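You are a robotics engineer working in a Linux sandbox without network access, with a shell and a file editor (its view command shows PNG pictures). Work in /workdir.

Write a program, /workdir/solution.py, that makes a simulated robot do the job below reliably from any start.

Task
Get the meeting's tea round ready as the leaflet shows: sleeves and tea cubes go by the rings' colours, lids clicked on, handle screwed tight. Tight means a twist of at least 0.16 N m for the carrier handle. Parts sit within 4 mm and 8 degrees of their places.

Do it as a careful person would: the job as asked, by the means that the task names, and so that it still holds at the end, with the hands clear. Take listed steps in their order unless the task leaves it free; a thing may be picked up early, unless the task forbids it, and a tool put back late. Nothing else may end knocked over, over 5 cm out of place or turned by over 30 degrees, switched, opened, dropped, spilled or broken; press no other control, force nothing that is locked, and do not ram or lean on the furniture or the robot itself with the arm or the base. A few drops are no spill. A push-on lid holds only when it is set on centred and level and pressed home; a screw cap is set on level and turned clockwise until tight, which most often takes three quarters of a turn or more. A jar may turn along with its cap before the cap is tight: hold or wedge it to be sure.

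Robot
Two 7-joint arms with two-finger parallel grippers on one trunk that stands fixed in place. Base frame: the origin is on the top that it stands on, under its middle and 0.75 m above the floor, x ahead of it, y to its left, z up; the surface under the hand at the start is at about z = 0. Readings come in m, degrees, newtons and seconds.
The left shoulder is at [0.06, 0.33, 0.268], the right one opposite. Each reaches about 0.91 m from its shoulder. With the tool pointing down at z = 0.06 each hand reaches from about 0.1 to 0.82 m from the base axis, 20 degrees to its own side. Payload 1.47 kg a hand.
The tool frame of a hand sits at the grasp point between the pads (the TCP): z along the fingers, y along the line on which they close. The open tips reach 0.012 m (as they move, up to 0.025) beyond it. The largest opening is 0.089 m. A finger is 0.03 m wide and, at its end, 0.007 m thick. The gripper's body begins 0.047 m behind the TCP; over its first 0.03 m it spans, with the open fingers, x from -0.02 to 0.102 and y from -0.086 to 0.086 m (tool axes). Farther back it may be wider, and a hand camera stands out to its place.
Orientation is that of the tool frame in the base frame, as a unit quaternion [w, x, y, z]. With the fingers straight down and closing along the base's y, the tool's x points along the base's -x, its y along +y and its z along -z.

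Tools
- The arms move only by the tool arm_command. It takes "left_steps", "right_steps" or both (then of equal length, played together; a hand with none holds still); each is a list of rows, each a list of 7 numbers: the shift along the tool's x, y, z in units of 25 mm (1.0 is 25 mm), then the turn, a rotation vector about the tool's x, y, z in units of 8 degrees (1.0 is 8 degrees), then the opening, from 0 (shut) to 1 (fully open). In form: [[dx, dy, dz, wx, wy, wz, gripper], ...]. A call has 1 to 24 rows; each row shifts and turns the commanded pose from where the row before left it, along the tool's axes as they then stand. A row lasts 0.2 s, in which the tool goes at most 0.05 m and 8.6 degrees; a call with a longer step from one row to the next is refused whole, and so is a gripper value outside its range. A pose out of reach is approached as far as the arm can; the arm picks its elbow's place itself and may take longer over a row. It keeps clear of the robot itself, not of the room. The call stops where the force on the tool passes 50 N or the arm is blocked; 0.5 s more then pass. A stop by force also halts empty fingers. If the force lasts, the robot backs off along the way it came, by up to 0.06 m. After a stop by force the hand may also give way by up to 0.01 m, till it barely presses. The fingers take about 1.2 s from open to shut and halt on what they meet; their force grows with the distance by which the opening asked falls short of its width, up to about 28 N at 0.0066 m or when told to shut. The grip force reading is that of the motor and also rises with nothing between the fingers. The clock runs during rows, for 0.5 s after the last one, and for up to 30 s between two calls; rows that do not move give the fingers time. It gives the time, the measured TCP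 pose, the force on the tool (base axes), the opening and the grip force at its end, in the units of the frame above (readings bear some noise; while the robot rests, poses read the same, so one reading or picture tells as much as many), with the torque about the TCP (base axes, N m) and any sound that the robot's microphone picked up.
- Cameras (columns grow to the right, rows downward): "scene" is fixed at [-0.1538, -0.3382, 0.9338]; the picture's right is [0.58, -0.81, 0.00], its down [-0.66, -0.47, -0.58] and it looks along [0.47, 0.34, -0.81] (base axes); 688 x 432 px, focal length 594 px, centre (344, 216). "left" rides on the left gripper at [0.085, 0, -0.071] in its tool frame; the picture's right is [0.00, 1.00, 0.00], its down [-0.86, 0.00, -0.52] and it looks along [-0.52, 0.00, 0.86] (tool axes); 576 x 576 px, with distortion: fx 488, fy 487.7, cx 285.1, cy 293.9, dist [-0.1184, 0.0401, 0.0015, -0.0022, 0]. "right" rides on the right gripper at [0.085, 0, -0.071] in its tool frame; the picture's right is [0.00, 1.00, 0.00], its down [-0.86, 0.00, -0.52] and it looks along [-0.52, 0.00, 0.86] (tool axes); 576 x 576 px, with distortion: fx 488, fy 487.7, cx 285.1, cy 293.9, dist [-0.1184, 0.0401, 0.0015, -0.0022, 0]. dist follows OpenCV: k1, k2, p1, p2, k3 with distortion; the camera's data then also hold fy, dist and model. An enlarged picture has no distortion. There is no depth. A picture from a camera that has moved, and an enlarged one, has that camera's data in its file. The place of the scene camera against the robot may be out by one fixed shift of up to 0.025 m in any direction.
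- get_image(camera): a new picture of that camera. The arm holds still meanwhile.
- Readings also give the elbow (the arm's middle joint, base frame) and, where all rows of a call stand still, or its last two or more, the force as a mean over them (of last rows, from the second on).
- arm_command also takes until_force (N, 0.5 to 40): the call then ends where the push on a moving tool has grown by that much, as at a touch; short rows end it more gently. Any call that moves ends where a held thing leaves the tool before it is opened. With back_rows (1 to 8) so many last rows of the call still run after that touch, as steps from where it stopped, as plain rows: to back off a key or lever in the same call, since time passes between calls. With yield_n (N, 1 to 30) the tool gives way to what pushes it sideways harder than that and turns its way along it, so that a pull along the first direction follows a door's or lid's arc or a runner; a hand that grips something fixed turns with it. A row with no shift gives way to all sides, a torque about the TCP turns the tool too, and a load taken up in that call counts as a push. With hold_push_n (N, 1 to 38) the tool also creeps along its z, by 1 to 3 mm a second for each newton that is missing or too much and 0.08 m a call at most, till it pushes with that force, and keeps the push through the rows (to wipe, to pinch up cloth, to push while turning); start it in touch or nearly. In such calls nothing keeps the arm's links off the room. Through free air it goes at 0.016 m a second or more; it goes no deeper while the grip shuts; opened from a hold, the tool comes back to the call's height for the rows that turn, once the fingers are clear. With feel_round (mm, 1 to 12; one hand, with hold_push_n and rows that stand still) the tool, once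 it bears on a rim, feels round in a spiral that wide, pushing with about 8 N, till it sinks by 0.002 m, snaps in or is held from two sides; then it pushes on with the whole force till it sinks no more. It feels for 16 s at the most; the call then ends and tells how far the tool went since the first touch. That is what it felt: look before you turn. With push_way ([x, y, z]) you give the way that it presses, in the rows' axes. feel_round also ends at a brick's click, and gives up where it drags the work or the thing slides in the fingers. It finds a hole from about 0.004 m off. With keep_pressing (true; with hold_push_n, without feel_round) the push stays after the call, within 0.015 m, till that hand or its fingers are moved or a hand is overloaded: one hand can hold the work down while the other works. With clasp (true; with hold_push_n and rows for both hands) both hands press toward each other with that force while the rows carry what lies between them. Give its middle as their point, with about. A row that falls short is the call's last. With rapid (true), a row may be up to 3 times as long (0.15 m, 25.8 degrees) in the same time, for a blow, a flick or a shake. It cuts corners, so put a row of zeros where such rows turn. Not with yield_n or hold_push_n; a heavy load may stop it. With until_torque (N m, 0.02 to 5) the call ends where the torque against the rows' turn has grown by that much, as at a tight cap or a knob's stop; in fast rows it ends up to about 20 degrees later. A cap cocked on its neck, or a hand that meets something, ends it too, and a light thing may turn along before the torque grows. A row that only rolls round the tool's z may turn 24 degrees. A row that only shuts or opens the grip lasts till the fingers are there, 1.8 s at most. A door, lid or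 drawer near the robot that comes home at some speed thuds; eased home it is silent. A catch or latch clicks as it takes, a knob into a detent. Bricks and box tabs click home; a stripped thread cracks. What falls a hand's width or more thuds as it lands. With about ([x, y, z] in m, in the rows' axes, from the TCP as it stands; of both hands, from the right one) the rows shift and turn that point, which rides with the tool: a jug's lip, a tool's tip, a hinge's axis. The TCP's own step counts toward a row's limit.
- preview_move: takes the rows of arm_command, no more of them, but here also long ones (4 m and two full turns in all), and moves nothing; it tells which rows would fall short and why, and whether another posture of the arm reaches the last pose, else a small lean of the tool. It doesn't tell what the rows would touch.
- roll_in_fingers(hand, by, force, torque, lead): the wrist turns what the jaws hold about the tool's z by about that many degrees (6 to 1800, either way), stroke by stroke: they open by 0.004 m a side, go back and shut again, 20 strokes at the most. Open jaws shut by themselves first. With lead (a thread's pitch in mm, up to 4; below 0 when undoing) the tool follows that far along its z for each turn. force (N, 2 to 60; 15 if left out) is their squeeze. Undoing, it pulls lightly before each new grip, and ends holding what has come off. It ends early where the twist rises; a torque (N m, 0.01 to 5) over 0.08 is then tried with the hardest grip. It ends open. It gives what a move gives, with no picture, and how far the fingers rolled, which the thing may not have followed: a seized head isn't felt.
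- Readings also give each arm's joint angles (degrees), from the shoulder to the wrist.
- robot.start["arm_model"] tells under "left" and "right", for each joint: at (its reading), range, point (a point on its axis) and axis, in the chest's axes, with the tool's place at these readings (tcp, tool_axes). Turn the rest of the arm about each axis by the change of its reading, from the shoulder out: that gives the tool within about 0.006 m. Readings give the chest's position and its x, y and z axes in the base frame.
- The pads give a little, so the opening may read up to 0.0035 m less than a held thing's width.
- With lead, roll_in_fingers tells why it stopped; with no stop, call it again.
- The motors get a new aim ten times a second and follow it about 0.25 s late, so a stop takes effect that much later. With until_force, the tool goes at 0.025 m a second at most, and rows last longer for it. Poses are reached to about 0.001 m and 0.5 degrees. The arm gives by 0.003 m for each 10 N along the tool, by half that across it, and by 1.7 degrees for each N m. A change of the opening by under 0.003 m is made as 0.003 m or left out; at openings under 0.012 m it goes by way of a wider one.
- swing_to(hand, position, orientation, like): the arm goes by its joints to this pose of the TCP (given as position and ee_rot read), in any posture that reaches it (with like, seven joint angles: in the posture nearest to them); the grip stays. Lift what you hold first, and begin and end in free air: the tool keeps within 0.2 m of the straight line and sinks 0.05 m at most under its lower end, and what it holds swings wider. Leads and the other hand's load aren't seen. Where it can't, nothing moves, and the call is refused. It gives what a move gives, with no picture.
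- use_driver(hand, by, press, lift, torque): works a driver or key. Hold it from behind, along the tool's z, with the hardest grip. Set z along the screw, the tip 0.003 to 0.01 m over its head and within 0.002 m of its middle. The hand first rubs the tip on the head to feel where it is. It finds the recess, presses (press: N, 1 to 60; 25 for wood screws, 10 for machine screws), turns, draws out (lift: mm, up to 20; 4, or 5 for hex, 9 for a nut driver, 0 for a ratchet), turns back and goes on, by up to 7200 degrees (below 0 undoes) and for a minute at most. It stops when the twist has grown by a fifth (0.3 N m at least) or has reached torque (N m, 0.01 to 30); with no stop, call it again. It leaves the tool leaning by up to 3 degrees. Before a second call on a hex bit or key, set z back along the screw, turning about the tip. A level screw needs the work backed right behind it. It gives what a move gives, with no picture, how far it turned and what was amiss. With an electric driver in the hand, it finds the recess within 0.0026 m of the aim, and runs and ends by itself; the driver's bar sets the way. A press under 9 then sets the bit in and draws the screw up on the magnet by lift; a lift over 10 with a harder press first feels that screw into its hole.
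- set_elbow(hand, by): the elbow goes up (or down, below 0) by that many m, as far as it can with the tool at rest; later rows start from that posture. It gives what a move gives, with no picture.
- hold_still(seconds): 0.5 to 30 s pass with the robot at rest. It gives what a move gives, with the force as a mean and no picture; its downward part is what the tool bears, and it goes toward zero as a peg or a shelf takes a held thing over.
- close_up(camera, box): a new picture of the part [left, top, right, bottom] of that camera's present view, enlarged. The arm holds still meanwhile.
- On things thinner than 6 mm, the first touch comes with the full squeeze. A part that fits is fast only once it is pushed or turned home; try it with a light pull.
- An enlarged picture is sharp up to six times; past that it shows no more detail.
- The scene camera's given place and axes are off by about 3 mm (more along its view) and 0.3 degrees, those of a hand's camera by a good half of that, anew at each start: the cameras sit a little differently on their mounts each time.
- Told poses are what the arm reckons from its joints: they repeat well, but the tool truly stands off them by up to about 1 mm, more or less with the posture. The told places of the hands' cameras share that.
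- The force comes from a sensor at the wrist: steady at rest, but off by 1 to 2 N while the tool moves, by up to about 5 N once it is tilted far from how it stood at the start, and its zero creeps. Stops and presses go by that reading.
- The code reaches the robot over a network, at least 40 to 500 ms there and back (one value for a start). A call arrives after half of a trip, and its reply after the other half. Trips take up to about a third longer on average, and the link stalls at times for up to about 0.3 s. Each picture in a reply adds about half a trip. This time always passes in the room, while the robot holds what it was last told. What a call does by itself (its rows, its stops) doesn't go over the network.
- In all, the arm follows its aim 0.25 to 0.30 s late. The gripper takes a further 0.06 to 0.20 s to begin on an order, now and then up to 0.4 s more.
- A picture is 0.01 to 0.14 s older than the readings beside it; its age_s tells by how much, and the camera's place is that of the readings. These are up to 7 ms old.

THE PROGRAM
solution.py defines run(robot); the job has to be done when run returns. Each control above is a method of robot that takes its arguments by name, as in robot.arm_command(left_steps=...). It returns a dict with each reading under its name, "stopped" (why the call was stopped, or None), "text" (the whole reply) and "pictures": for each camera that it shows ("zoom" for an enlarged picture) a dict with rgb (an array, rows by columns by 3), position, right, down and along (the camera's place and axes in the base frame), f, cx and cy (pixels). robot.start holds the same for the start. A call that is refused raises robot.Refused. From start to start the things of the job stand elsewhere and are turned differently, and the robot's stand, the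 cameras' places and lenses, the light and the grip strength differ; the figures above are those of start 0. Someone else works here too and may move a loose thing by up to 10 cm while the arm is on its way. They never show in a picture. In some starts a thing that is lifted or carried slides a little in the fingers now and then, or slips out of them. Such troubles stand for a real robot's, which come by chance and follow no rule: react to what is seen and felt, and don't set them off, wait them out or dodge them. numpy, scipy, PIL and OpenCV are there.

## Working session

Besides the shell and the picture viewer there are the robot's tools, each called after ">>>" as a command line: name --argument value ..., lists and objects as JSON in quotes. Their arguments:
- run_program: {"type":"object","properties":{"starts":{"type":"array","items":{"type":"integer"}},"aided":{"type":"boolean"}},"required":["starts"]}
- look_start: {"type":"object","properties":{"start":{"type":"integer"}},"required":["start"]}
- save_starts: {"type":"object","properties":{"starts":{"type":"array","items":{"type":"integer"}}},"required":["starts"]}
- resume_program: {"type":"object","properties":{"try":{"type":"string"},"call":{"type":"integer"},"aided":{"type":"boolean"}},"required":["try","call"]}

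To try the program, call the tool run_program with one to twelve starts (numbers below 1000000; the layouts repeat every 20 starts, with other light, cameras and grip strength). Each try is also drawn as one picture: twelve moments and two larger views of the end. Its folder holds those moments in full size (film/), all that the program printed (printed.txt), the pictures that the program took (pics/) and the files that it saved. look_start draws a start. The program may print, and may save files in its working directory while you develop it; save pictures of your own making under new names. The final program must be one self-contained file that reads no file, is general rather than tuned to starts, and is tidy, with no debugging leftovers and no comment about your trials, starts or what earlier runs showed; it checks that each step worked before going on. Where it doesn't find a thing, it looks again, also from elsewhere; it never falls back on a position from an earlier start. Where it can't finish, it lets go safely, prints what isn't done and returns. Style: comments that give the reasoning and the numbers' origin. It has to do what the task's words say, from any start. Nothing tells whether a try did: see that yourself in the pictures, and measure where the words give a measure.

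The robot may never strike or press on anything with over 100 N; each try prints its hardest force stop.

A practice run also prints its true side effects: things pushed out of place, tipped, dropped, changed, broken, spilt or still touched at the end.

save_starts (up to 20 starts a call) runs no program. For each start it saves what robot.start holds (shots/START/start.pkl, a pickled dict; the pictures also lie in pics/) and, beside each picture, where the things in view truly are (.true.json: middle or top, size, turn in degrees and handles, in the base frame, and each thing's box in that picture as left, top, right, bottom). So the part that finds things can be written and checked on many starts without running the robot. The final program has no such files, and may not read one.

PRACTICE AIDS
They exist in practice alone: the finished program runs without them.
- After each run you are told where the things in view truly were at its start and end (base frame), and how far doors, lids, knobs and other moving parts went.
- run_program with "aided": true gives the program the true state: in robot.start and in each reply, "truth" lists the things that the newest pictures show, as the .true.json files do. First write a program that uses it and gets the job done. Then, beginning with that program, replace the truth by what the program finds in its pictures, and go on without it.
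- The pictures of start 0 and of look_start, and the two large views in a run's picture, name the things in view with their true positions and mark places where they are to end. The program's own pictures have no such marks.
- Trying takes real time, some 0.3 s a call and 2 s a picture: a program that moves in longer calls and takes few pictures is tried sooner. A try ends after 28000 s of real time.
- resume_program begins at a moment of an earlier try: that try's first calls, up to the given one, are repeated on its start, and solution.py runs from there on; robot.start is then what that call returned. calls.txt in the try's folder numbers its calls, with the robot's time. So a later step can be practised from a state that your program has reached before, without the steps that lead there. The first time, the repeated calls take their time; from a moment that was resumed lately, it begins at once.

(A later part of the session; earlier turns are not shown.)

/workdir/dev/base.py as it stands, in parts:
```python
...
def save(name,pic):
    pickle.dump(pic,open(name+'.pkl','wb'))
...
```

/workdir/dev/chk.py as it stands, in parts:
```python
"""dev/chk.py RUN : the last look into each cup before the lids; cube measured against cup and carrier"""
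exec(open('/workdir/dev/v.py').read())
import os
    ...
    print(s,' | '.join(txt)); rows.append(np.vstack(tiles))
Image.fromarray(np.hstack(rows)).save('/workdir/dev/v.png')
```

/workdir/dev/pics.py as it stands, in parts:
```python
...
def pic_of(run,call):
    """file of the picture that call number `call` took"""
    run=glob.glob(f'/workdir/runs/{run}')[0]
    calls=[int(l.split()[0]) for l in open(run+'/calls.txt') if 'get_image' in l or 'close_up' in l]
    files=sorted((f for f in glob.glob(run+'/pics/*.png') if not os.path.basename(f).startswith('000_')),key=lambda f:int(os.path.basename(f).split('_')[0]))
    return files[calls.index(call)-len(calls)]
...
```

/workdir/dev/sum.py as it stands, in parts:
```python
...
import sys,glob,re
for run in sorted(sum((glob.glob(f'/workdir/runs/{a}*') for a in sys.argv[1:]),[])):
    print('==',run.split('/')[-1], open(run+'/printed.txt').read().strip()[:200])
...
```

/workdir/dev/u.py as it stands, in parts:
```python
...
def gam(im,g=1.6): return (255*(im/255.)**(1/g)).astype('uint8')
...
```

>>> run_program --starts '[407,408,409,410,411,412,413]'

```text
start 407: the program ran to its end; ended at 1203 s after 624 calls; force stops 0; side effects: none; picture: runs/035_start407/film.png
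truly, at the start (base frame, m): green cup sleeve middle [0.361, 0.237, 0.022], turned -59.0 degrees; small tea cup middle [0.452, 0.305, 0.038], turned -90.0 degrees; green tea cube middle [0.231, -0.2, 0.02], turned -152.0 degrees; red cup sleeve middle [0.452, -0.11, 0.022], turned -90.0 degrees; small tea cup middle [0.247, -0.297, 0.038], turned 175.0 degrees; red tea cube middle [0.286, 0.243, 0.02], turned 139.0 degrees; yellow cup sleeve middle [0.362, -0.165, 0.022], turned 106.0 degrees; small tea cup middle [0.178, 0.365, 0.035], turned -98.0 degrees; yellow tea cube middle [0.262, 0.351, 0.02], turned -143.0 degrees; blue cup sleeve middle [0.452, 0.21, 0.022], turned -90.0 degrees; small tea cup middle [0.18, -0.12, 0.036], turned 105.0 degrees; blue tea cube middle [0.272, -0.154, 0.02], turned 163.0 degrees; room card middle [0.222, 0.1, 0.031], turned -90.0 degrees; cup lid middle [0.513, 0.419, 0.015], turned -122.0 degrees; cup lid middle [0.509, -0.358, 0.013], turned -160.0 degrees; cup lid middle [0.357, 0.4, 0.017], turned -90.0 degrees
truly, at the end (base frame, m): green cup sleeve middle [0.432, 0.098, 0.044], turned -38.0 degrees; red cup sleeve middle [0.431, 0.002, 0.044], turned -74.0 degrees; small tea cup middle [0.431, 0.002, 0.044], turned 172.0 degrees; red tea cube middle [0.43, 0.002, 0.031], turned 89.0 degrees; yellow cup sleeve middle [0.336, 0.098, 0.044], turned 152.0 degrees; blue cup sleeve middle [0.335, 0.002, 0.044], turned -135.0 degrees; small tea cup middle [0.336, 0.002, 0.044], turned 135.0 degrees; blue tea cube middle [0.335, 0.002, 0.031], turned -179.0 degrees; room card middle [0.283, 0.05, 0.059], turned -90.0 degrees; cup lid middle [0.431, 0.098, 0.078], turned -90.0 degrees; cup lid middle [0.336, 0.097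, 0.078], turned -90.0 degrees; cup lid middle [0.336, 0.002, 0.078], turned -93.0 degrees; carrier handle middle [0.383, 0.05, 0.1], turned -99.0 degrees; wireless charging pad middle [0.36, -0.575, 0.005], turned -90.0 degrees; mobile phone middle [0.35, -0.715, 0.004], turned -6.0 degrees; charging pad cord middle [0.501, -0.657, 0.002]
The tea round is ready.

start 408: the program ran to its end; ended at 1090 s after 635 calls; force stops 0; side effects: none; picture: runs/035_start408/film.png
truly, at the start (base frame, m): green cup sleeve middle [0.357, 0.21, 0.022], turned -90.0 degrees; small tea cup middle [0.452, 0.305, 0.038], turned -90.0 degrees; green tea cube middle [0.233, -0.281, 0.02], turned -72.0 degrees; red cup sleeve middle [0.452, -0.11, 0.022], turned -90.0 degrees; small tea cup middle [0.483, -0.218, 0.038], turned 66.0 degrees; red tea cube middle [0.223, 0.16, 0.02], turned 166.0 degrees; yellow cup sleeve middle [0.357, -0.11, 0.022], turned -90.0 degrees; small tea cup middle [0.24, 0.384, 0.038], turned 12.0 degrees; yellow tea cube middle [0.194, 0.284, 0.02], turned 52.0 degrees; blue cup sleeve middle [0.452, 0.21, 0.022], turned -90.0 degrees; small tea cup middle [0.317, -0.206, 0.038], turned 99.0 degrees; blue tea cube middle [0.221, -0.168, 0.02], turned -133.0 degrees; room card middle [0.222, 0.1, 0.031], turned -90.0 degrees; cup lid middle [0.485, 0.434, 0.015], turned 62.0 degrees; cup lid middle [0.509, -0.307, 0.015], turned -2.0 degrees; cup lid middle [0.359, 0.299, 0.017], turned 97.0 degrees
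truly, at the end (base frame, m): green cup sleeve middle [0.432, 0.097, 0.044], turned -91.0 degrees; small tea cup middle [0.432, 0.097, 0.044], turned -118.0 degrees; red cup sleeve middle [0.431, 0.001, 0.044], turned -75.0 degrees; small tea cup middle [0.431, 0.002, 0.044], turned 95.0 degrees; yellow cup sleeve middle [0.335, 0.097, 0.044], turned -65.0 degrees; blue cup sleeve middle [0.335, 0.003, 0.044], turned -123.0 degrees; small tea cup middle [0.335, 0.002, 0.044], turned 134.0 degrees; blue tea cube middle [0.336, 0.003, 0.031], turned -90.0 degrees; room card middle [0.283, 0.05, 0.059], turned -91.0 degrees; cup lid middle [0.432, 0.097, 0.078], turned -89.0 degrees; cup lid middle [0.431, 0.002, 0.078], turned -92.0 degrees; cup lid middle [0.336, 0.098, 0.078], turned -92.0 degrees; cup lid middle [0.335, 0.002, 0.078], turned -88.0 degrees; carrier handle middle [0.383, 0.05, 0.1], turned -68.0 degrees; wireless charging pad middle [0.36, -0.575, 0.005], turned -90.0 degrees; mobile phone middle [0.35, -0.715, 0.004], turned -6.0 degrees
The tea round is ready.

start 409: the program ran to its end; ended at 940 s after 570 calls; force stops 0; side effects: none; picture: runs/035_start409/film.png
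truly, at the start (base frame, m): green cup sleeve middle [0.357, 0.21, 0.022], turned -90.0 degrees; small tea cup middle [0.452, 0.305, 0.038], turned -90.0 degrees; green tea cube middle [0.181, -0.191, 0.017], turned -133.0 degrees; red cup sleeve middle [0.452, -0.11, 0.022], turned -90.0 degrees; small tea cup middle [0.452, -0.205, 0.038], turned -90.0 degrees; red tea cube middle [0.166, 0.219, 0.012], turned 23.0 degrees; yellow cup sleeve middle [0.32, -0.154, 0.022], turned 114.0 degrees; small tea cup middle [0.357, 0.305, 0.038], turned -90.0 degrees; yellow tea cube middle [0.255, 0.251, 0.02], turned -154.0 degrees; blue cup sleeve middle [0.452, 0.21, 0.022], turned -90.0 degrees; small tea cup middle [0.256, -0.34, 0.038], turned 41.0 degrees; blue tea cube middle [0.244, -0.089, 0.02], turned -87.0 degrees; room card middle [0.222, 0.1, 0.031], turned -90.0 degrees; cup lid middle [0.469, 0.461, 0.015], turned -87.0 degrees; cup lid middle [0.488, -0.3, 0.017], turned -165.0 degrees; cup lid middle [0.357, 0.4, 0.017], turned -90.0 degrees
truly, at the end (base frame, m): green cup sleeve middle [0.431, 0.097, 0.044], turned -105.0 degrees; red cup sleeve middle [0.429, 0.002, 0.044], turned -90.0 degrees; small tea cup middle [0.43, 0.002, 0.044], turned -77.0 degrees; red tea cube middle [0.429, 0.002, 0.031], turned 88.0 degrees; yellow cup sleeve middle [0.334, 0.098, 0.044], turned 145.0 degrees; blue cup sleeve middle [0.334, 0.002, 0.044], turned -147.0 degrees; small tea cup middle [0.333, 0.002, 0.044], turned 99.0 degrees; blue tea cube middle [0.333, 0.001, 0.031], turned -91.0 degrees; room card middle [0.282, 0.051, 0.059], turned -90.0 degrees; cup lid middle [0.431, 0.097, 0.078], turned -91.0 degrees; cup lid middle [0.43, 0.002, 0.078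], turned -91.0 degrees; cup lid middle [0.334, 0.097, 0.078], turned -90.0 degrees; cup lid middle [0.333, 0.002, 0.078], turned -93.0 degrees; carrier handle middle [0.382, 0.05, 0.1], turned -64.0 degrees; wireless charging pad middle [0.36, -0.575, 0.005], turned -90.0 degrees; mobile phone middle [0.35, -0.715, 0.004], turned -6.0 degrees
The tea round is ready.

start 410: the program ran to its end; ended at 945 s after 588 calls; force stops 0; side effects: none; picture: runs/035_start410/film.png
truly, at the start (base frame, m): green cup sleeve middle [0.357, 0.31, 0.022], turned -90.0 degrees; small tea cup middle [0.177, 0.435, 0.035], turned -173.0 degrees; green tea cube middle [0.228, -0.038, 0.02], turned -15.0 degrees; red cup sleeve middle [0.452, -0.01, 0.022], turned -90.0 degrees; small tea cup middle [0.241, -0.117, 0.038], turned -31.0 degrees; red tea cube middle [0.242, 0.264, 0.02], turned 128.0 degrees; yellow cup sleeve middle [0.343, -0.007, 0.022], turned 164.0 degrees; small tea cup middle [0.357, 0.405, 0.038], turned -90.0 degrees; yellow tea cube middle [0.263, 0.365, 0.02], turned -44.0 degrees; blue cup sleeve middle [0.452, 0.31, 0.022], turned -90.0 degrees; small tea cup middle [0.357, -0.105, 0.038], turned -90.0 degrees; blue tea cube middle [0.215, 0.035, 0.02], turned 25.0 degrees; room card middle [0.222, 0.2, 0.031], turned -90.0 degrees; cup lid middle [0.469, 0.511, 0.017], turned -40.0 degrees; cup lid middle [0.472, -0.224, 0.017], turned 149.0 degrees; cup lid middle [0.357, 0.5, 0.017], turned -90.0 degrees
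truly, at the end (base frame, m): red cup sleeve middle [0.431, 0.102, 0.044], turned -61.0 degrees; small tea cup middle [0.334, 0.103, 0.044], turned -1.0 degrees; red tea cube middle [0.429, 0.102, 0.031], turned 180.0 degrees; yellow cup sleeve middle [0.335, 0.198, 0.044], turned 177.0 degrees; blue cup sleeve middle [0.334, 0.103, 0.044], turned -104.0 degrees; small tea cup middle [0.43, 0.102, 0.044], turned -62.0 degrees; blue tea cube middle [0.334, 0.103, 0.031], turned 91.0 degrees; room card middle [0.282, 0.15, 0.059], turned -90.0 degrees; cup lid middle [0.431, 0.198, 0.078], turned -90.0 degrees; cup lid middle [0.43, 0.102, 0.078], turned -91.0 degrees; cup lid middle [0.335, 0.198, 0.078], turned -90.0 degrees; cup lid middle [0.334, 0.103, 0.078], turned -90.0 degrees; carrier handle middle [0.382, 0.15, 0.1], turned -100.0 degrees; mobile phone middle [0.35, -0.615, 0.004], turned -6.0 degrees; wireless charging pad middle [0.36, -0.475, 0.005], turned -90.0 degrees; charging pad cord middle [0.5, -0.557, 0.002]
The tea round is ready.

start 411: the program ran to its end; ended at 1053 s after 580 calls; force stops 0; side effects: none; picture: runs/035_start411/film.png
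truly, at the start (base frame, m): green cup sleeve middle [0.357, 0.21, 0.022], turned -90.0 degrees; small tea cup middle [0.264, 0.21, 0.038], turned -110.0 degrees; green tea cube middle [0.165, -0.23, 0.012], turned -167.0 degrees; red cup sleeve middle [0.452, -0.11, 0.022], turned -90.0 degrees; small tea cup middle [0.354, -0.21, 0.038], turned -41.0 degrees; red tea cube middle [0.179, 0.126, 0.016], turned -90.0 degrees; yellow cup sleeve middle [0.321, -0.108, 0.022], turned 8.0 degrees; small tea cup middle [0.357, 0.305, 0.038], turned -90.0 degrees; yellow tea cube middle [0.223, 0.337, 0.02], turned 74.0 degrees; blue cup sleeve middle [0.452, 0.21, 0.022], turned -90.0 degrees; small tea cup middle [0.232, -0.299, 0.038], turned 143.0 degrees; blue tea cube middle [0.262, -0.11, 0.02], turned -90.0 degrees; room card middle [0.222, 0.1, 0.031], turned -90.0 degrees; cup lid middle [0.448, 0.366, 0.017], turned -11.0 degrees; cup lid middle [0.452, -0.3, 0.017], turned -90.0 degrees; cup lid middle [0.357, 0.4, 0.017], turned -90.0 degrees
truly, at the end (base frame, m): green cup sleeve middle [0.431, 0.097, 0.044], turned -106.0 degrees; red cup sleeve middle [0.429, 0.003, 0.044], turned -91.0 degrees; small tea cup middle [0.43, 0.003, 0.044], turned -25.0 degrees; yellow cup sleeve middle [0.335, 0.099, 0.044], turned 38.0 degrees; blue cup sleeve middle [0.334, 0.003, 0.044], turned -148.0 degrees; room card middle [0.282, 0.051, 0.059], turned -90.0 degrees; cup lid middle [0.431, 0.097, 0.078], turned -89.0 degrees; cup lid middle [0.43, 0.003, 0.078], turned -91.0 degrees; cup lid middle [0.335, 0.099, 0.078], turned -90.0 degrees; cup lid middle [0.334, 0.003, 0.078], turned -90.0 degrees; carrier handle middle [0.382, 0.05, 0.1], turned -143.0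 degrees; wireless charging pad middle [0.36, -0.575, 0.005], turned -90.0 degrees; mobile phone middle [0.35, -0.715, 0.004], turned -6.0 degrees; tea towel middle [0.446, 0.765, 0.003], its own corners [[0.319, 0.865, 0.001], [0.319, 0.859, 0.003], [0.327, 0.86, 0.004], [0.33, 0.863, 0.007]], 26% lying open
The tea round is ready.

start 412: the program ran to its end; ended at 862 s after 543 calls; force stops 0; side effects: none; picture: runs/035_start412/film.png
truly, at the start (base frame, m): green cup sleeve middle [0.357, 0.21, 0.022], turned -90.0 degrees; small tea cup middle [0.487, 0.315, 0.038], turned 60.0 degrees; green tea cube middle [0.267, -0.24, 0.02], turned 39.0 degrees; red cup sleeve middle [0.452, -0.11, 0.022], turned -90.0 degrees; small tea cup middle [0.452, -0.205, 0.038], turned -90.0 degrees; red tea cube middle [0.256, 0.175, 0.02], turned -18.0 degrees; yellow cup sleeve middle [0.357, -0.11, 0.022], turned -90.0 degrees; small tea cup middle [0.305, 0.29, 0.038], turned -180.0 degrees; yellow tea cube middle [0.21, 0.265, 0.02], turned 59.0 degrees; blue cup sleeve middle [0.452, 0.21, 0.022], turned -90.0 degrees; small tea cup middle [0.361, -0.252, 0.038], turned 99.0 degrees; blue tea cube middle [0.243, -0.052, 0.02], turned 48.0 degrees; room card middle [0.222, 0.1, 0.031], turned -90.0 degrees; cup lid middle [0.482, 0.45, 0.014], turned -86.0 degrees; cup lid middle [0.489, -0.318, 0.017], turned 167.0 degrees; cup lid middle [0.317, 0.449, 0.017], turned 147.0 degrees
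truly, at the end (base frame, m): green cup sleeve middle [0.431, 0.098, 0.044], turned -91.0 degrees; small tea cup middle [0.431, 0.098, 0.044], turned 27.0 degrees; red cup sleeve middle [0.43, 0.003, 0.044], turned -77.0 degrees; small tea cup middle [0.43, 0.002, 0.044], turned -77.0 degrees; red tea cube middle [0.43, 0.003, 0.031], turned -1.0 degrees; yellow cup sleeve middle [0.335, 0.098, 0.044], turned -62.0 degrees; small tea cup middle [0.335, 0.098, 0.044], turned 150.0 degrees; blue cup sleeve middle [0.334, 0.003, 0.044], turned -120.0 degrees; small tea cup middle [0.334, 0.003, 0.044], turned 130.0 degrees; blue tea cube middle [0.335, 0.005, 0.031], turned 88.0 degrees; room card middle [0.282, 0.051, 0.059], turned -90.0 degrees; cup lid middle [0.431, 0.098, 0.078], turned -91.0 degrees; cup lid middle [0.43, 0.002, 0.078], turned -91.0 degrees; cup lid middle [0.335, 0.098, 0.078], turned -90.0 degrees; cup lid middle [0.334, 0.003, 0.078], turned -91.0 degrees; carrier handle middle [0.382, 0.05, 0.1], turned -97.0 degrees
The tea round is ready.

start 413: the program ran to its end; ended at 944 s after 561 calls; force stops 0; side effects: none; picture: runs/035_start413/film.png
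truly, at the start (base frame, m): green cup sleeve middle [0.357, 0.26, 0.022], turned -90.0 degrees; small tea cup middle [0.258, 0.449, 0.038], turned -86.0 degrees; green tea cube middle [0.264, -0.203, 0.02], turned -148.0 degrees; red cup sleeve middle [0.452, -0.06, 0.022], turned -90.0 degrees; small tea cup middle [0.452, -0.155, 0.038], turned -90.0 degrees; red tea cube middle [0.226, 0.22, 0.02], turned 121.0 degrees; yellow cup sleeve middle [0.351, -0.149, 0.022], turned -152.0 degrees; small tea cup middle [0.458, 0.366, 0.038], turned 6.0 degrees; yellow tea cube middle [0.22, 0.298, 0.02], turned -147.0 degrees; blue cup sleeve middle [0.452, 0.26, 0.022], turned -90.0 degrees; small tea cup middle [0.259, -0.284, 0.038], turned 18.0 degrees; blue tea cube middle [0.236, -0.128, 0.02], turned -68.0 degrees; room card middle [0.222, 0.15, 0.031], turned -90.0 degrees; cup lid middle [0.497, 0.474, 0.015], turned 143.0 degrees; cup lid middle [0.486, -0.276, 0.016], turned -155.0 degrees; cup lid middle [0.357, 0.45, 0.017], turned -90.0 degrees
truly, at the end (base frame, m): green cup sleeve middle [0.431, 0.147, 0.044], turned -59.0 degrees; red cup sleeve middle [0.431, 0.052, 0.044], turned -64.0 degrees; small tea cup middle [0.43, 0.052, 0.044], turned -77.0 degrees; red tea cube middle [0.429, 0.052, 0.031], turned 178.0 degrees; yellow cup sleeve middle [0.335, 0.148, 0.044], turned -122.0 degrees; blue cup sleeve middle [0.335, 0.052, 0.044], turned -119.0 degrees; small tea cup middle [0.335, 0.052, 0.044], turned 62.0 degrees; blue tea cube middle [0.333, 0.053, 0.031], turned -93.0 degrees; room card middle [0.282, 0.1, 0.059], turned -90.0 degrees; cup lid middle [0.431, 0.147, 0.078], turned -91.0 degrees; cup lid middle [0.43, 0.052, 0.078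], turned -93.0 degrees; cup lid middle [0.335, 0.147, 0.078], turned -89.0 degrees; cup lid middle [0.334, 0.052, 0.078], turned -90.0 degrees; carrier handle middle [0.382, 0.1, 0.1], turned 70.0 degrees; wireless charging pad middle [0.36, -0.525, 0.005], turned -90.0 degrees; mobile phone middle [0.35, -0.665, 0.004], turned -6.0 degrees
The tea round is ready.
```

View /workdir/runs/035_start407/film.png

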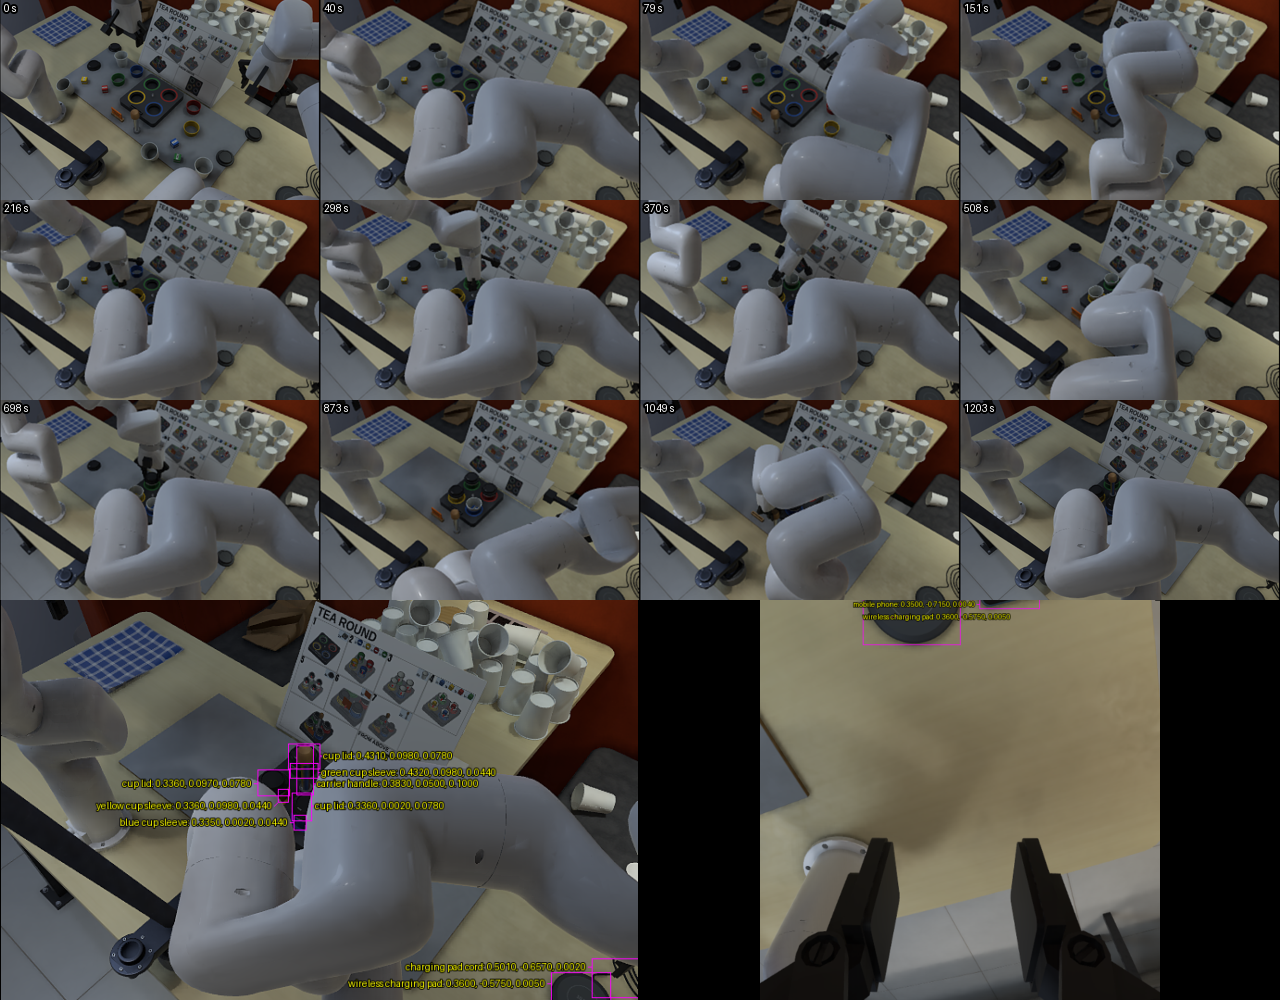

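```bash
cd /workdir; python3 dev/chk.py 035; cp dev/v.png dev/v_cubes.png; for r in runs/035_*; do echo $r $(grep -c roll_in $r/calls.txt) $(grep roll_in $r/calls.txt | awk '{printf "%s ", $2}'); done
cat > dev/last.py <<'EOF'
"""dev/last.py RUN : the program's last picture (after the handle) and the film's last moment for each start"""
import sys,glob,os,numpy as np,cv2
from PIL import Image
sys.path.insert(0,'/workdir/dev')
from u import gam
t=[]
for run in sorted(sum((glob.glob(f'/workdir/runs/{a}') for a in sys.argv[1:]),[])):
    f=sorted(glob.glob(run+'/pics/*.png'),key=lambda f:int(os.path.basename(f).split('_')[0]))[-1]
    im=cv2.resize(gam(np.array(Image.open(f).convert('RGB')),1.8).astype(np.uint8),(440,440),interpolation=cv2.INTER_AREA)
    cv2.putText(im,run.split('_')[-1],(4,18),0,.6,(255,255,0),2); t.append(im)
while len(t)%4: t.append(np.zeros_like(t[0]))
Image.fromarray(np.vstack([np.hstack(t[i:i+4]) for i in range(0,len(t),4)])).save('/workdir/dev/v.png')
EOF
python3 dev/last.py '035_*'
```

```text
407 green: 0.3mm -1deg z17 fit1.00 | red: 1.2mm -0deg z17 fit1.00 | yellow: 0.6mm +0deg z17 fit1.00 | blue: 2.7mm +2deg z16 fit1.00
408 green: 0.9mm -0deg z17 fit0.98 | red: 0.4mm +0deg z17 fit1.00 | yellow: 2.1mm +0deg z17 fit1.00 | blue: 1.0mm +0deg z17 fit1.00
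409 green: 2.5mm +1deg z16 fit1.00 | red: 2.1mm -2deg z16 fit0.94 | yellow: 0.9mm -3deg z17 fit1.00 | blue: 0.6mm -1deg z16 fit1.00
410 green: 0.9mm -0deg z17 fit1.00 | red: 1.1mm +1deg z17 fit1.00 | yellow: 1.4mm -1deg z17 fit1.00 | blue: 0.4mm +0deg z17 fit0.98
411 green: 0.3mm +0deg z17 fit0.97 | red: 0.3mm -1deg z17 fit1.00 | yellow: 0.7mm +1deg z17 fit1.00 | blue: 0.2mm +1deg z17 fit1.00
412 green: 0.6mm -0deg z17 fit0.99 | red: 2.2mm -1deg z16 fit1.00 | yellow: 0.4mm -2deg z16 fit1.00 | blue: 1.7mm -3deg z17 fit0.99
413 green: 1.2mm -1deg z16 fit1.00 | red: 1.6mm -2deg z17 fit0.98 | yellow: 1.1mm -0deg z17 fit1.00 | blue: 2.0mm -3deg z16 fit1.00
runs/035_start407 5 1086.3 1117.0 1151.1 1171.2 1186.5
runs/035_start408 5 960.5 992.5 1017.6 1050.6 1072.9
runs/035_start409 5 812.8 843.8 867.8 900.9 923.4
runs/035_start410 5 830.1 861.7 892.3 909.5 932.7
runs/035_start411 5 933.0 964.6 997.5 1015.9 1039.0
runs/035_start412 5 742.9 773.7 795.3 827.3 849.5
runs/035_start413 5 832.2 862.8 896.5 914.8 930.0
```

View /workdir/dev/v.png

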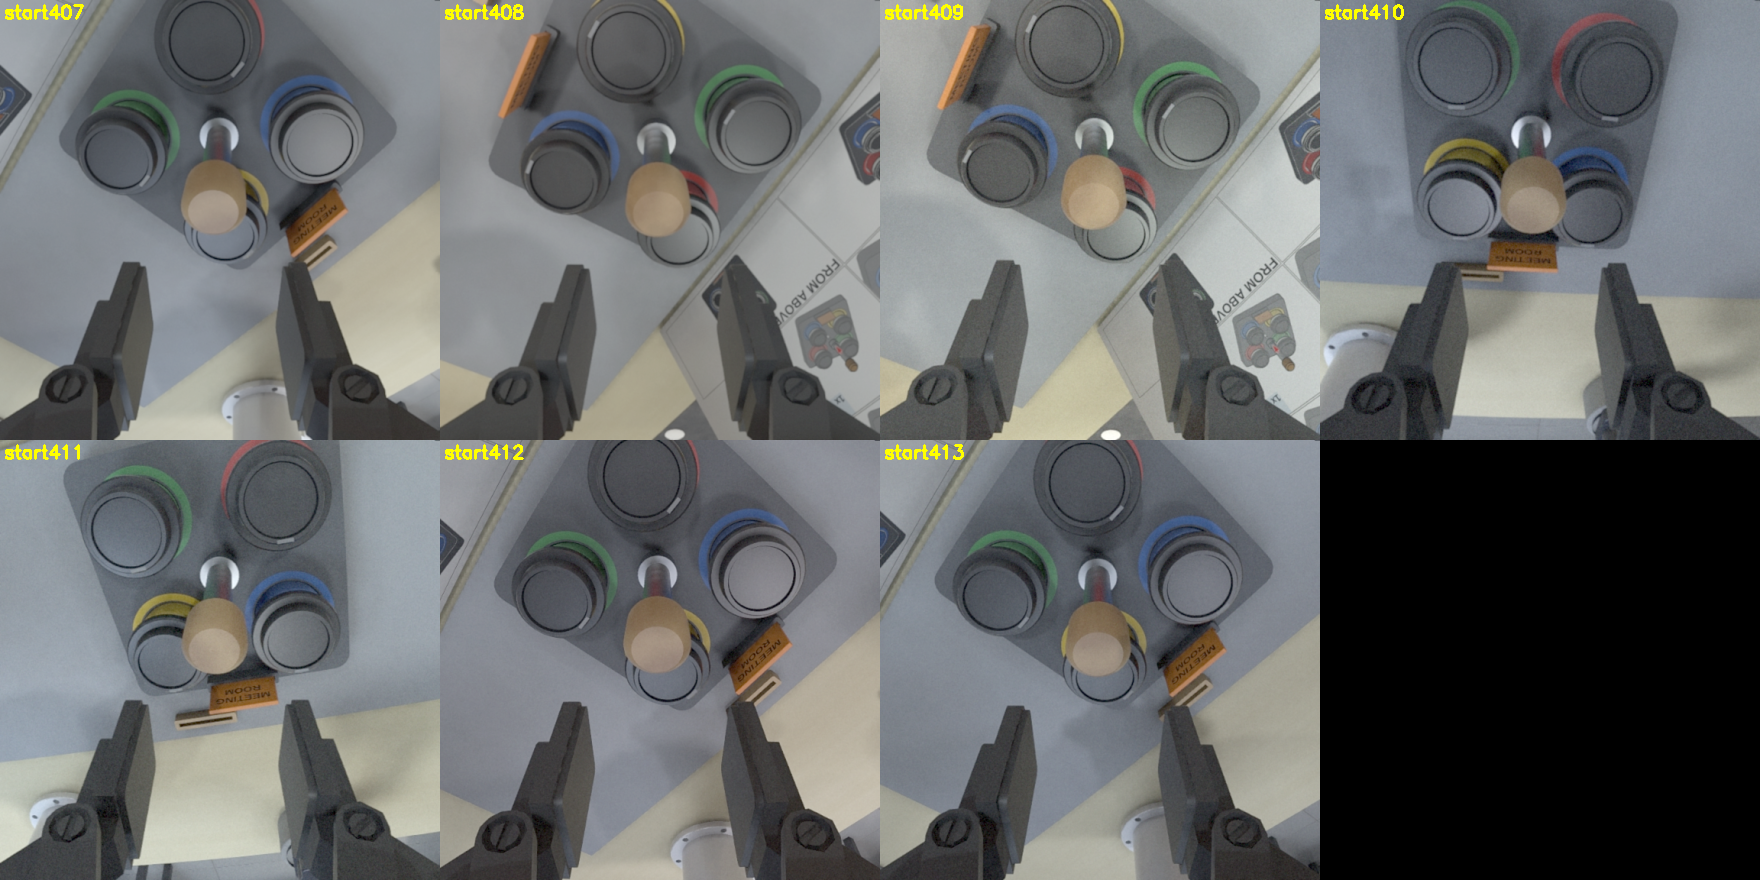

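View /workdir/dev/v_cubes.png

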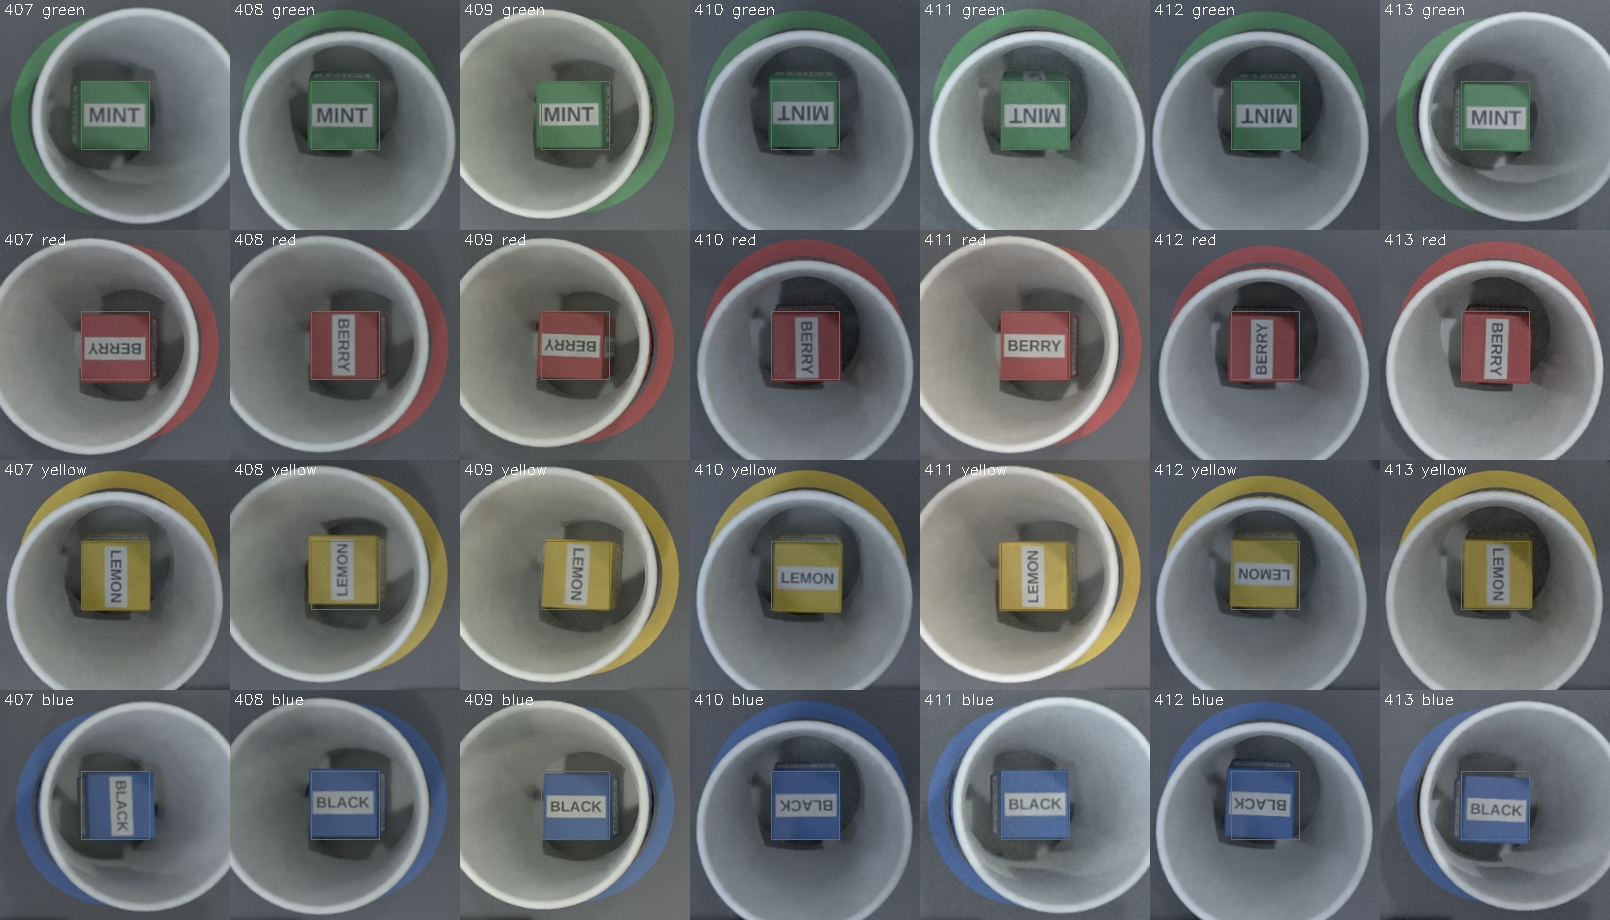

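```bash
cd /workdir; md5sum solution.py
```

```text
168389799f03b9b0af475b01405b9003  solution.py
```

>>> run_program --starts '[414,415,416,417,418,419]'

```text
start 414: the program ran to its end; ended at 1022 s after 583 calls; force stops 0; side effects: none; picture: runs/036_start414/film.png
truly, at the start (base frame, m): green cup sleeve middle [0.357, 0.21, 0.022], turned -90.0 degrees; small tea cup middle [0.253, 0.246, 0.038], turned 164.0 degrees; green tea cube middle [0.227, -0.223, 0.02], turned -122.0 degrees; red cup sleeve middle [0.452, -0.11, 0.022], turned -90.0 degrees; small tea cup middle [0.452, -0.205, 0.038], turned -90.0 degrees; red tea cube middle [0.181, 0.136, 0.017], turned -48.0 degrees; yellow cup sleeve middle [0.365, -0.175, 0.022], turned -45.0 degrees; small tea cup middle [0.205, 0.388, 0.038], turned 106.0 degrees; yellow tea cube middle [0.195, 0.317, 0.02], turned -78.0 degrees; blue cup sleeve middle [0.441, 0.202, 0.022], turned 147.0 degrees; small tea cup middle [0.179, -0.15, 0.035], turned -35.0 degrees; blue tea cube middle [0.273, -0.08, 0.02], turned -2.0 degrees; room card middle [0.222, 0.1, 0.031], turned -90.0 degrees; cup lid middle [0.447, 0.385, 0.017], turned 6.0 degrees; cup lid middle [0.431, -0.341, 0.017], turned -165.0 degrees; cup lid middle [0.357, 0.4, 0.017], turned -90.0 degrees
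truly, at the end (base frame, m): green cup sleeve middle [0.43, 0.098, 0.044], turned -93.0 degrees; small tea cup middle [0.43, 0.098, 0.044], turned 150.0 degrees; red cup sleeve middle [0.431, 0.003, 0.044], turned -90.0 degrees; small tea cup middle [0.431, 0.003, 0.044], turned -74.0 degrees; yellow cup sleeve middle [0.333, 0.097, 0.044], turned 0.0 degrees; small tea cup middle [0.334, 0.097, 0.044], turned 5.0 degrees; blue cup sleeve middle [0.334, 0.002, 0.044], turned 99.0 degrees; small tea cup middle [0.334, 0.003, 0.044], turned -59.0 degrees; room card middle [0.282, 0.051, 0.059], turned -90.0 degrees; cup lid middle [0.43, 0.098, 0.078], turned -90.0 degrees; cup lid middle [0.431, 0.003, 0.078], turned -90.0 degrees; cup lid middle [0.334, 0.097, 0.078], turned -91.0 degrees; cup lid middle [0.334, 0.003, 0.078], turned -90.0 degrees; carrier handle middle [0.382, 0.05, 0.1], turned -98.0 degrees; wireless charging pad middle [0.36, -0.575, 0.005], turned -90.0 degrees; mobile phone middle [0.35, -0.715, 0.004], turned -6.0 degrees
The tea round is ready.

start 415: the program ran to its end; ended at 1183 s after 665 calls; force stops 0; side effects: none; picture: runs/036_start415/film.png
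truly, at the start (base frame, m): green cup sleeve middle [0.298, 0.273, 0.022], turned -104.0 degrees; small tea cup middle [0.402, 0.355, 0.038], turned -90.0 degrees; green tea cube middle [0.179, -0.122, 0.02], turned 131.0 degrees; red cup sleeve middle [0.402, -0.06, 0.022], turned -90.0 degrees; small tea cup middle [0.218, -0.2, 0.038], turned -130.0 degrees; red tea cube middle [0.133, 0.249, 0.017], turned -129.0 degrees; yellow cup sleeve middle [0.307, -0.06, 0.022], turned -90.0 degrees; small tea cup middle [0.271, 0.36, 0.038], turned -180.0 degrees; yellow tea cube middle [0.176, 0.333, 0.02], turned 127.0 degrees; blue cup sleeve middle [0.402, 0.26, 0.022], turned -90.0 degrees; small tea cup middle [0.335, -0.164, 0.038], turned 103.0 degrees; blue tea cube middle [0.151, -0.061, 0.02], turned -100.0 degrees; room card middle [0.172, 0.15, 0.031], turned -90.0 degrees; cup lid middle [0.414, 0.478, 0.017], turned -130.0 degrees; cup lid middle [0.433, -0.239, 0.017], turned -167.0 degrees; cup lid middle [0.307, 0.45, 0.017], turned -90.0 degrees
truly, at the end (base frame, m): green cup sleeve middle [0.382, 0.147, 0.044], turned -91.0 degrees; red cup sleeve middle [0.381, 0.051, 0.044], turned -90.0 degrees; small tea cup middle [0.285, 0.052, 0.044], turned -118.0 degrees; blue cup sleeve middle [0.285, 0.052, 0.044], turned -121.0 degrees; room card middle [0.233, 0.1, 0.059], turned -90.0 degrees; cup lid middle [0.382, 0.147, 0.078], turned -90.0 degrees; cup lid middle [0.381, 0.052, 0.078], turned -93.0 degrees; cup lid middle [0.286, 0.147, 0.078], turned -90.0 degrees; cup lid middle [0.285, 0.052, 0.078], turned -89.0 degrees; carrier handle middle [0.333, 0.1, 0.1], turned -54.0 degrees; wireless charging pad middle [0.31, -0.525, 0.005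], turned -90.0 degrees; mobile phone middle [0.3, -0.665, 0.004], turned -6.0 degrees; charging pad cord middle [0.45, -0.607, 0.002]; charging pad plug middle [0.469, -0.629, 0.01], turned 163.0 degrees; tea towel middle [0.396, 0.815, 0.003], its own corners [[0.27, 0.915, 0.001], [0.269, 0.909, 0.003], [0.277, 0.91, 0.004], [0.28, 0.913, 0.007]], 26% lying open
The tea round is ready.

start 416: the program ran to its end; ended at 904 s after 596 calls; force stops 0; side effects: none; picture: runs/036_start416/film.png
truly, at the start (base frame, m): green cup sleeve middle [0.357, 0.11, 0.022], turned -90.0 degrees; small tea cup middle [0.452, 0.205, 0.038], turned -90.0 degrees; green tea cube middle [0.217, -0.294, 0.02], turned 153.0 degrees; red cup sleeve middle [0.466, -0.261, 0.022], turned 90.0 degrees; small tea cup middle [0.341, -0.321, 0.038], turned 55.0 degrees; red tea cube middle [0.294, 0.104, 0.02], turned -79.0 degrees; yellow cup sleeve middle [0.372, -0.192, 0.022], turned 85.0 degrees; small tea cup middle [0.223, 0.276, 0.038], turned -26.0 degrees; yellow tea cube middle [0.222, 0.144, 0.02], turned 79.0 degrees; blue cup sleeve middle [0.438, 0.126, 0.022], turned -169.0 degrees; small tea cup middle [0.181, -0.202, 0.036], turned 82.0 degrees; blue tea cube middle [0.273, -0.249, 0.02], turned 60.0 degrees; room card middle [0.222, 0.0, 0.031], turned -90.0 degrees; cup lid middle [0.461, 0.353, 0.016], turned 63.0 degrees; cup lid middle [0.452, -0.4, 0.017], turned -90.0 degrees; cup lid middle [0.351, 0.36, 0.015], turned 169.0 degrees
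truly, at the end (base frame, m): green cup sleeve middle [0.431, -0.002, 0.044], turned -105.0 degrees; red cup sleeve middle [0.431, -0.098, 0.044], turned 60.0 degrees; yellow cup sleeve middle [0.335, -0.002, 0.044], turned 83.0 degrees; blue cup sleeve middle [0.335, -0.097, 0.044], turned 161.0 degrees; room card middle [0.283, -0.05, 0.059], turned -90.0 degrees; cup lid middle [0.431, -0.003, 0.078], turned -92.0 degrees; cup lid middle [0.431, -0.098, 0.078], turned -88.0 degrees; cup lid middle [0.335, -0.002, 0.078], turned -92.0 degrees; cup lid middle [0.335, -0.098, 0.078], turned -89.0 degrees; carrier handle middle [0.383, -0.05, 0.1], turned -157.0 degrees; wireless charging pad middle [0.36, -0.675, 0.005], turned -90.0 degrees; tea towel middle [0.446, 0.665, 0.003], its own corners [[0.319, 0.765, 0.001], [0.319, 0.759, 0.003], [0.327, 0.76, 0.004], [0.33, 0.763, 0.007]], 26% lying open; mobile phone middle [0.35, -0.815, 0.004], turned -6.0 degrees; charging pad cord middle [0.501, -0.757, 0.002]
The tea round is ready.

start 417: the program ran to its end; ended at 1087 s after 573 calls; force stops 0; side effects: none; picture: runs/036_start417/film.png
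truly, at the start (base frame, m): green cup sleeve middle [0.273, 0.196, 0.022], turned 81.0 degrees; small tea cup middle [0.185, 0.355, 0.038], turned -3.0 degrees; green tea cube middle [0.118, -0.165, 0.012], turned -102.0 degrees; red cup sleeve middle [0.402, -0.11, 0.022], turned -90.0 degrees; small tea cup middle [0.168, -0.236, 0.038], turned -13.0 degrees; red tea cube middle [0.176, 0.196, 0.02], turned 114.0 degrees; yellow cup sleeve middle [0.326, -0.126, 0.022], turned 85.0 degrees; small tea cup middle [0.331, 0.301, 0.038], turned -53.0 degrees; yellow tea cube middle [0.173, 0.277, 0.02], turned -57.0 degrees; blue cup sleeve middle [0.365, 0.207, 0.022], turned -98.0 degrees; small tea cup middle [0.307, -0.205, 0.038], turned -90.0 degrees; blue tea cube middle [0.157, -0.041, 0.02], turned -168.0 degrees; room card middle [0.172, 0.1, 0.031], turned -90.0 degrees; cup lid middle [0.434, 0.321, 0.017], turned -49.0 degrees; cup lid middle [0.395, -0.345, 0.017], turned 101.0 degrees; cup lid middle [0.265, -0.3, 0.017], turned 55.0 degrees
truly, at the end (base frame, m): green cup sleeve middle [0.38, 0.098, 0.044], turned 53.0 degrees; red cup sleeve middle [0.38, 0.002, 0.044], turned -90.0 degrees; yellow cup sleeve middle [0.284, 0.097, 0.044], turned 129.0 degrees; blue cup sleeve middle [0.284, 0.002, 0.044], turned -113.0 degrees; room card middle [0.231, 0.05, 0.059], turned -90.0 degrees; cup lid middle [0.284, 0.097, 0.078], turned -89.0 degrees; cup lid middle [0.38, 0.003, 0.078], turned -90.0 degrees; cup lid middle [0.38, 0.098, 0.078], turned -90.0 degrees; cup lid middle [0.284, 0.003, 0.078], turned -89.0 degrees; carrier handle middle [0.332, 0.05, 0.1], turned 142.0 degrees; wireless charging pad middle [0.31, -0.575, 0.005],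 turned -90.0 degrees; mobile phone middle [0.3, -0.715, 0.004], turned -6.0 degrees; tea towel middle [0.396, 0.765, 0.003], its own corners [[0.27, 0.865, 0.001], [0.269, 0.859, 0.003], [0.277, 0.86, 0.004], [0.28, 0.863, 0.007]], 26% lying open
The tea round is ready.

start 418: the program ran to its end; ended at 931 s after 549 calls; force stops 0; side effects: none; picture: runs/036_start418/film.png
truly, at the start (base frame, m): green cup sleeve middle [0.357, 0.31, 0.022], turned -90.0 degrees; small tea cup middle [0.452, 0.405, 0.038], turned -90.0 degrees; green tea cube middle [0.284, -0.149, 0.02], turned 51.0 degrees; red cup sleeve middle [0.452, -0.01, 0.022], turned -90.0 degrees; small tea cup middle [0.452, -0.105, 0.038], turned -90.0 degrees; red tea cube middle [0.203, 0.278, 0.02], turned -72.0 degrees; yellow cup sleeve middle [0.357, -0.01, 0.022], turned -90.0 degrees; small tea cup middle [0.204, 0.427, 0.038], turned -3.0 degrees; yellow tea cube middle [0.214, 0.337, 0.02], turned 9.0 degrees; blue cup sleeve middle [0.452, 0.31, 0.022], turned -90.0 degrees; small tea cup middle [0.197, -0.047, 0.038], turned -108.0 degrees; blue tea cube middle [0.262, -0.01, 0.02], turned -90.0 degrees; room card middle [0.222, 0.2, 0.031], turned -90.0 degrees; cup lid middle [0.452, 0.5, 0.017], turned -90.0 degrees; cup lid middle [0.473, -0.211, 0.017], turned 55.0 degrees; cup lid middle [0.359, 0.539, 0.017], turned -64.0 degrees
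truly, at the end (base frame, m): green cup sleeve middle [0.43, 0.198, 0.044], turned -77.0 degrees; red cup sleeve middle [0.431, 0.102, 0.044], turned -76.0 degrees; small tea cup middle [0.43, 0.103, 0.044], turned -75.0 degrees; yellow cup sleeve middle [0.335, 0.198, 0.044], turned -75.0 degrees; blue cup sleeve middle [0.335, 0.103, 0.044], turned -136.0 degrees; small tea cup middle [0.334, 0.103, 0.044], turned -78.0 degrees; blue tea cube middle [0.334, 0.102, 0.031], turned -94.0 degrees; room card middle [0.282, 0.151, 0.059], turned -90.0 degrees; cup lid middle [0.431, 0.198, 0.078], turned -90.0 degrees; cup lid middle [0.43, 0.103, 0.078], turned -90.0 degrees; cup lid middle [0.335, 0.198, 0.078], turned -90.0 degrees; cup lid middle [0.334, 0.103, 0.078], turned -92.0 degrees; carrier handle middle [0.382, 0.15, 0.1], turned 56.0 degrees; mobile phone middle [0.35, -0.615, 0.004], turned -6.0 degrees; wireless charging pad middle [0.36, -0.475, 0.005], turned -90.0 degrees; charging pad cord middle [0.5, -0.557, 0.002]
The tea round is ready.

start 419: the program ran to its end; ended at 1051 s after 638 calls; force stops 0; side effects: none; picture: runs/036_start419/film.png
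truly, at the start (base frame, m): green cup sleeve middle [0.357, 0.21, 0.022], turned -90.0 degrees; small tea cup middle [0.452, 0.305, 0.038], turned -90.0 degrees; green tea cube middle [0.253, -0.155, 0.02], turned 70.0 degrees; red cup sleeve middle [0.452, -0.11, 0.022], turned -90.0 degrees; small tea cup middle [0.452, -0.205, 0.038], turned -90.0 degrees; red tea cube middle [0.289, 0.189, 0.02], turned -6.0 degrees; yellow cup sleeve middle [0.321, -0.128, 0.022], turned 1.0 degrees; small tea cup middle [0.357, 0.305, 0.038], turned -90.0 degrees; yellow tea cube middle [0.164, 0.309, 0.012], turned 102.0 degrees; blue cup sleeve middle [0.452, 0.21, 0.022], turned -90.0 degrees; small tea cup middle [0.225, -0.25, 0.038], turned -123.0 degrees; blue tea cube middle [0.213, -0.103, 0.02], turned 3.0 degrees; room card middle [0.222, 0.1, 0.031], turned -90.0 degrees; cup lid middle [0.492, 0.4, 0.017], turned 105.0 degrees; cup lid middle [0.478, -0.349, 0.015], turned -91.0 degrees; cup lid middle [0.372, 0.455, 0.016], turned 173.0 degrees
truly, at the end (base frame, m): green cup sleeve middle [0.431, 0.097, 0.044], turned -105.0 degrees; red cup sleeve middle [0.431, 0.002, 0.044], turned -73.0 degrees; small tea cup middle [0.431, 0.002, 0.044], turned -74.0 degrees; red tea cube middle [0.43, 0.003, 0.031], turned 0.0 degrees; yellow cup sleeve middle [0.335, 0.097, 0.044], turned 16.0 degrees; blue cup sleeve middle [0.336, 0.002, 0.044], turned -135.0 degrees; small tea cup middle [0.335, 0.002, 0.044], turned -106.0 degrees; blue tea cube middle [0.335, 0.003, 0.031], turned -1.0 degrees; room card middle [0.283, 0.05, 0.059], turned -90.0 degrees; cup lid middle [0.431, 0.097, 0.078], turned -91.0 degrees; cup lid middle [0.431, 0.002, 0.078],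 turned -91.0 degrees; cup lid middle [0.335, 0.097, 0.078], turned -88.0 degrees; cup lid middle [0.335, 0.002, 0.078], turned -91.0 degrees; carrier handle middle [0.383, 0.05, 0.1], turned -101.0 degrees; wireless charging pad middle [0.36, -0.575, 0.005], turned -90.0 degrees; mobile phone middle [0.35, -0.715, 0.004], turned -6.0 degrees
The tea round is ready.
```

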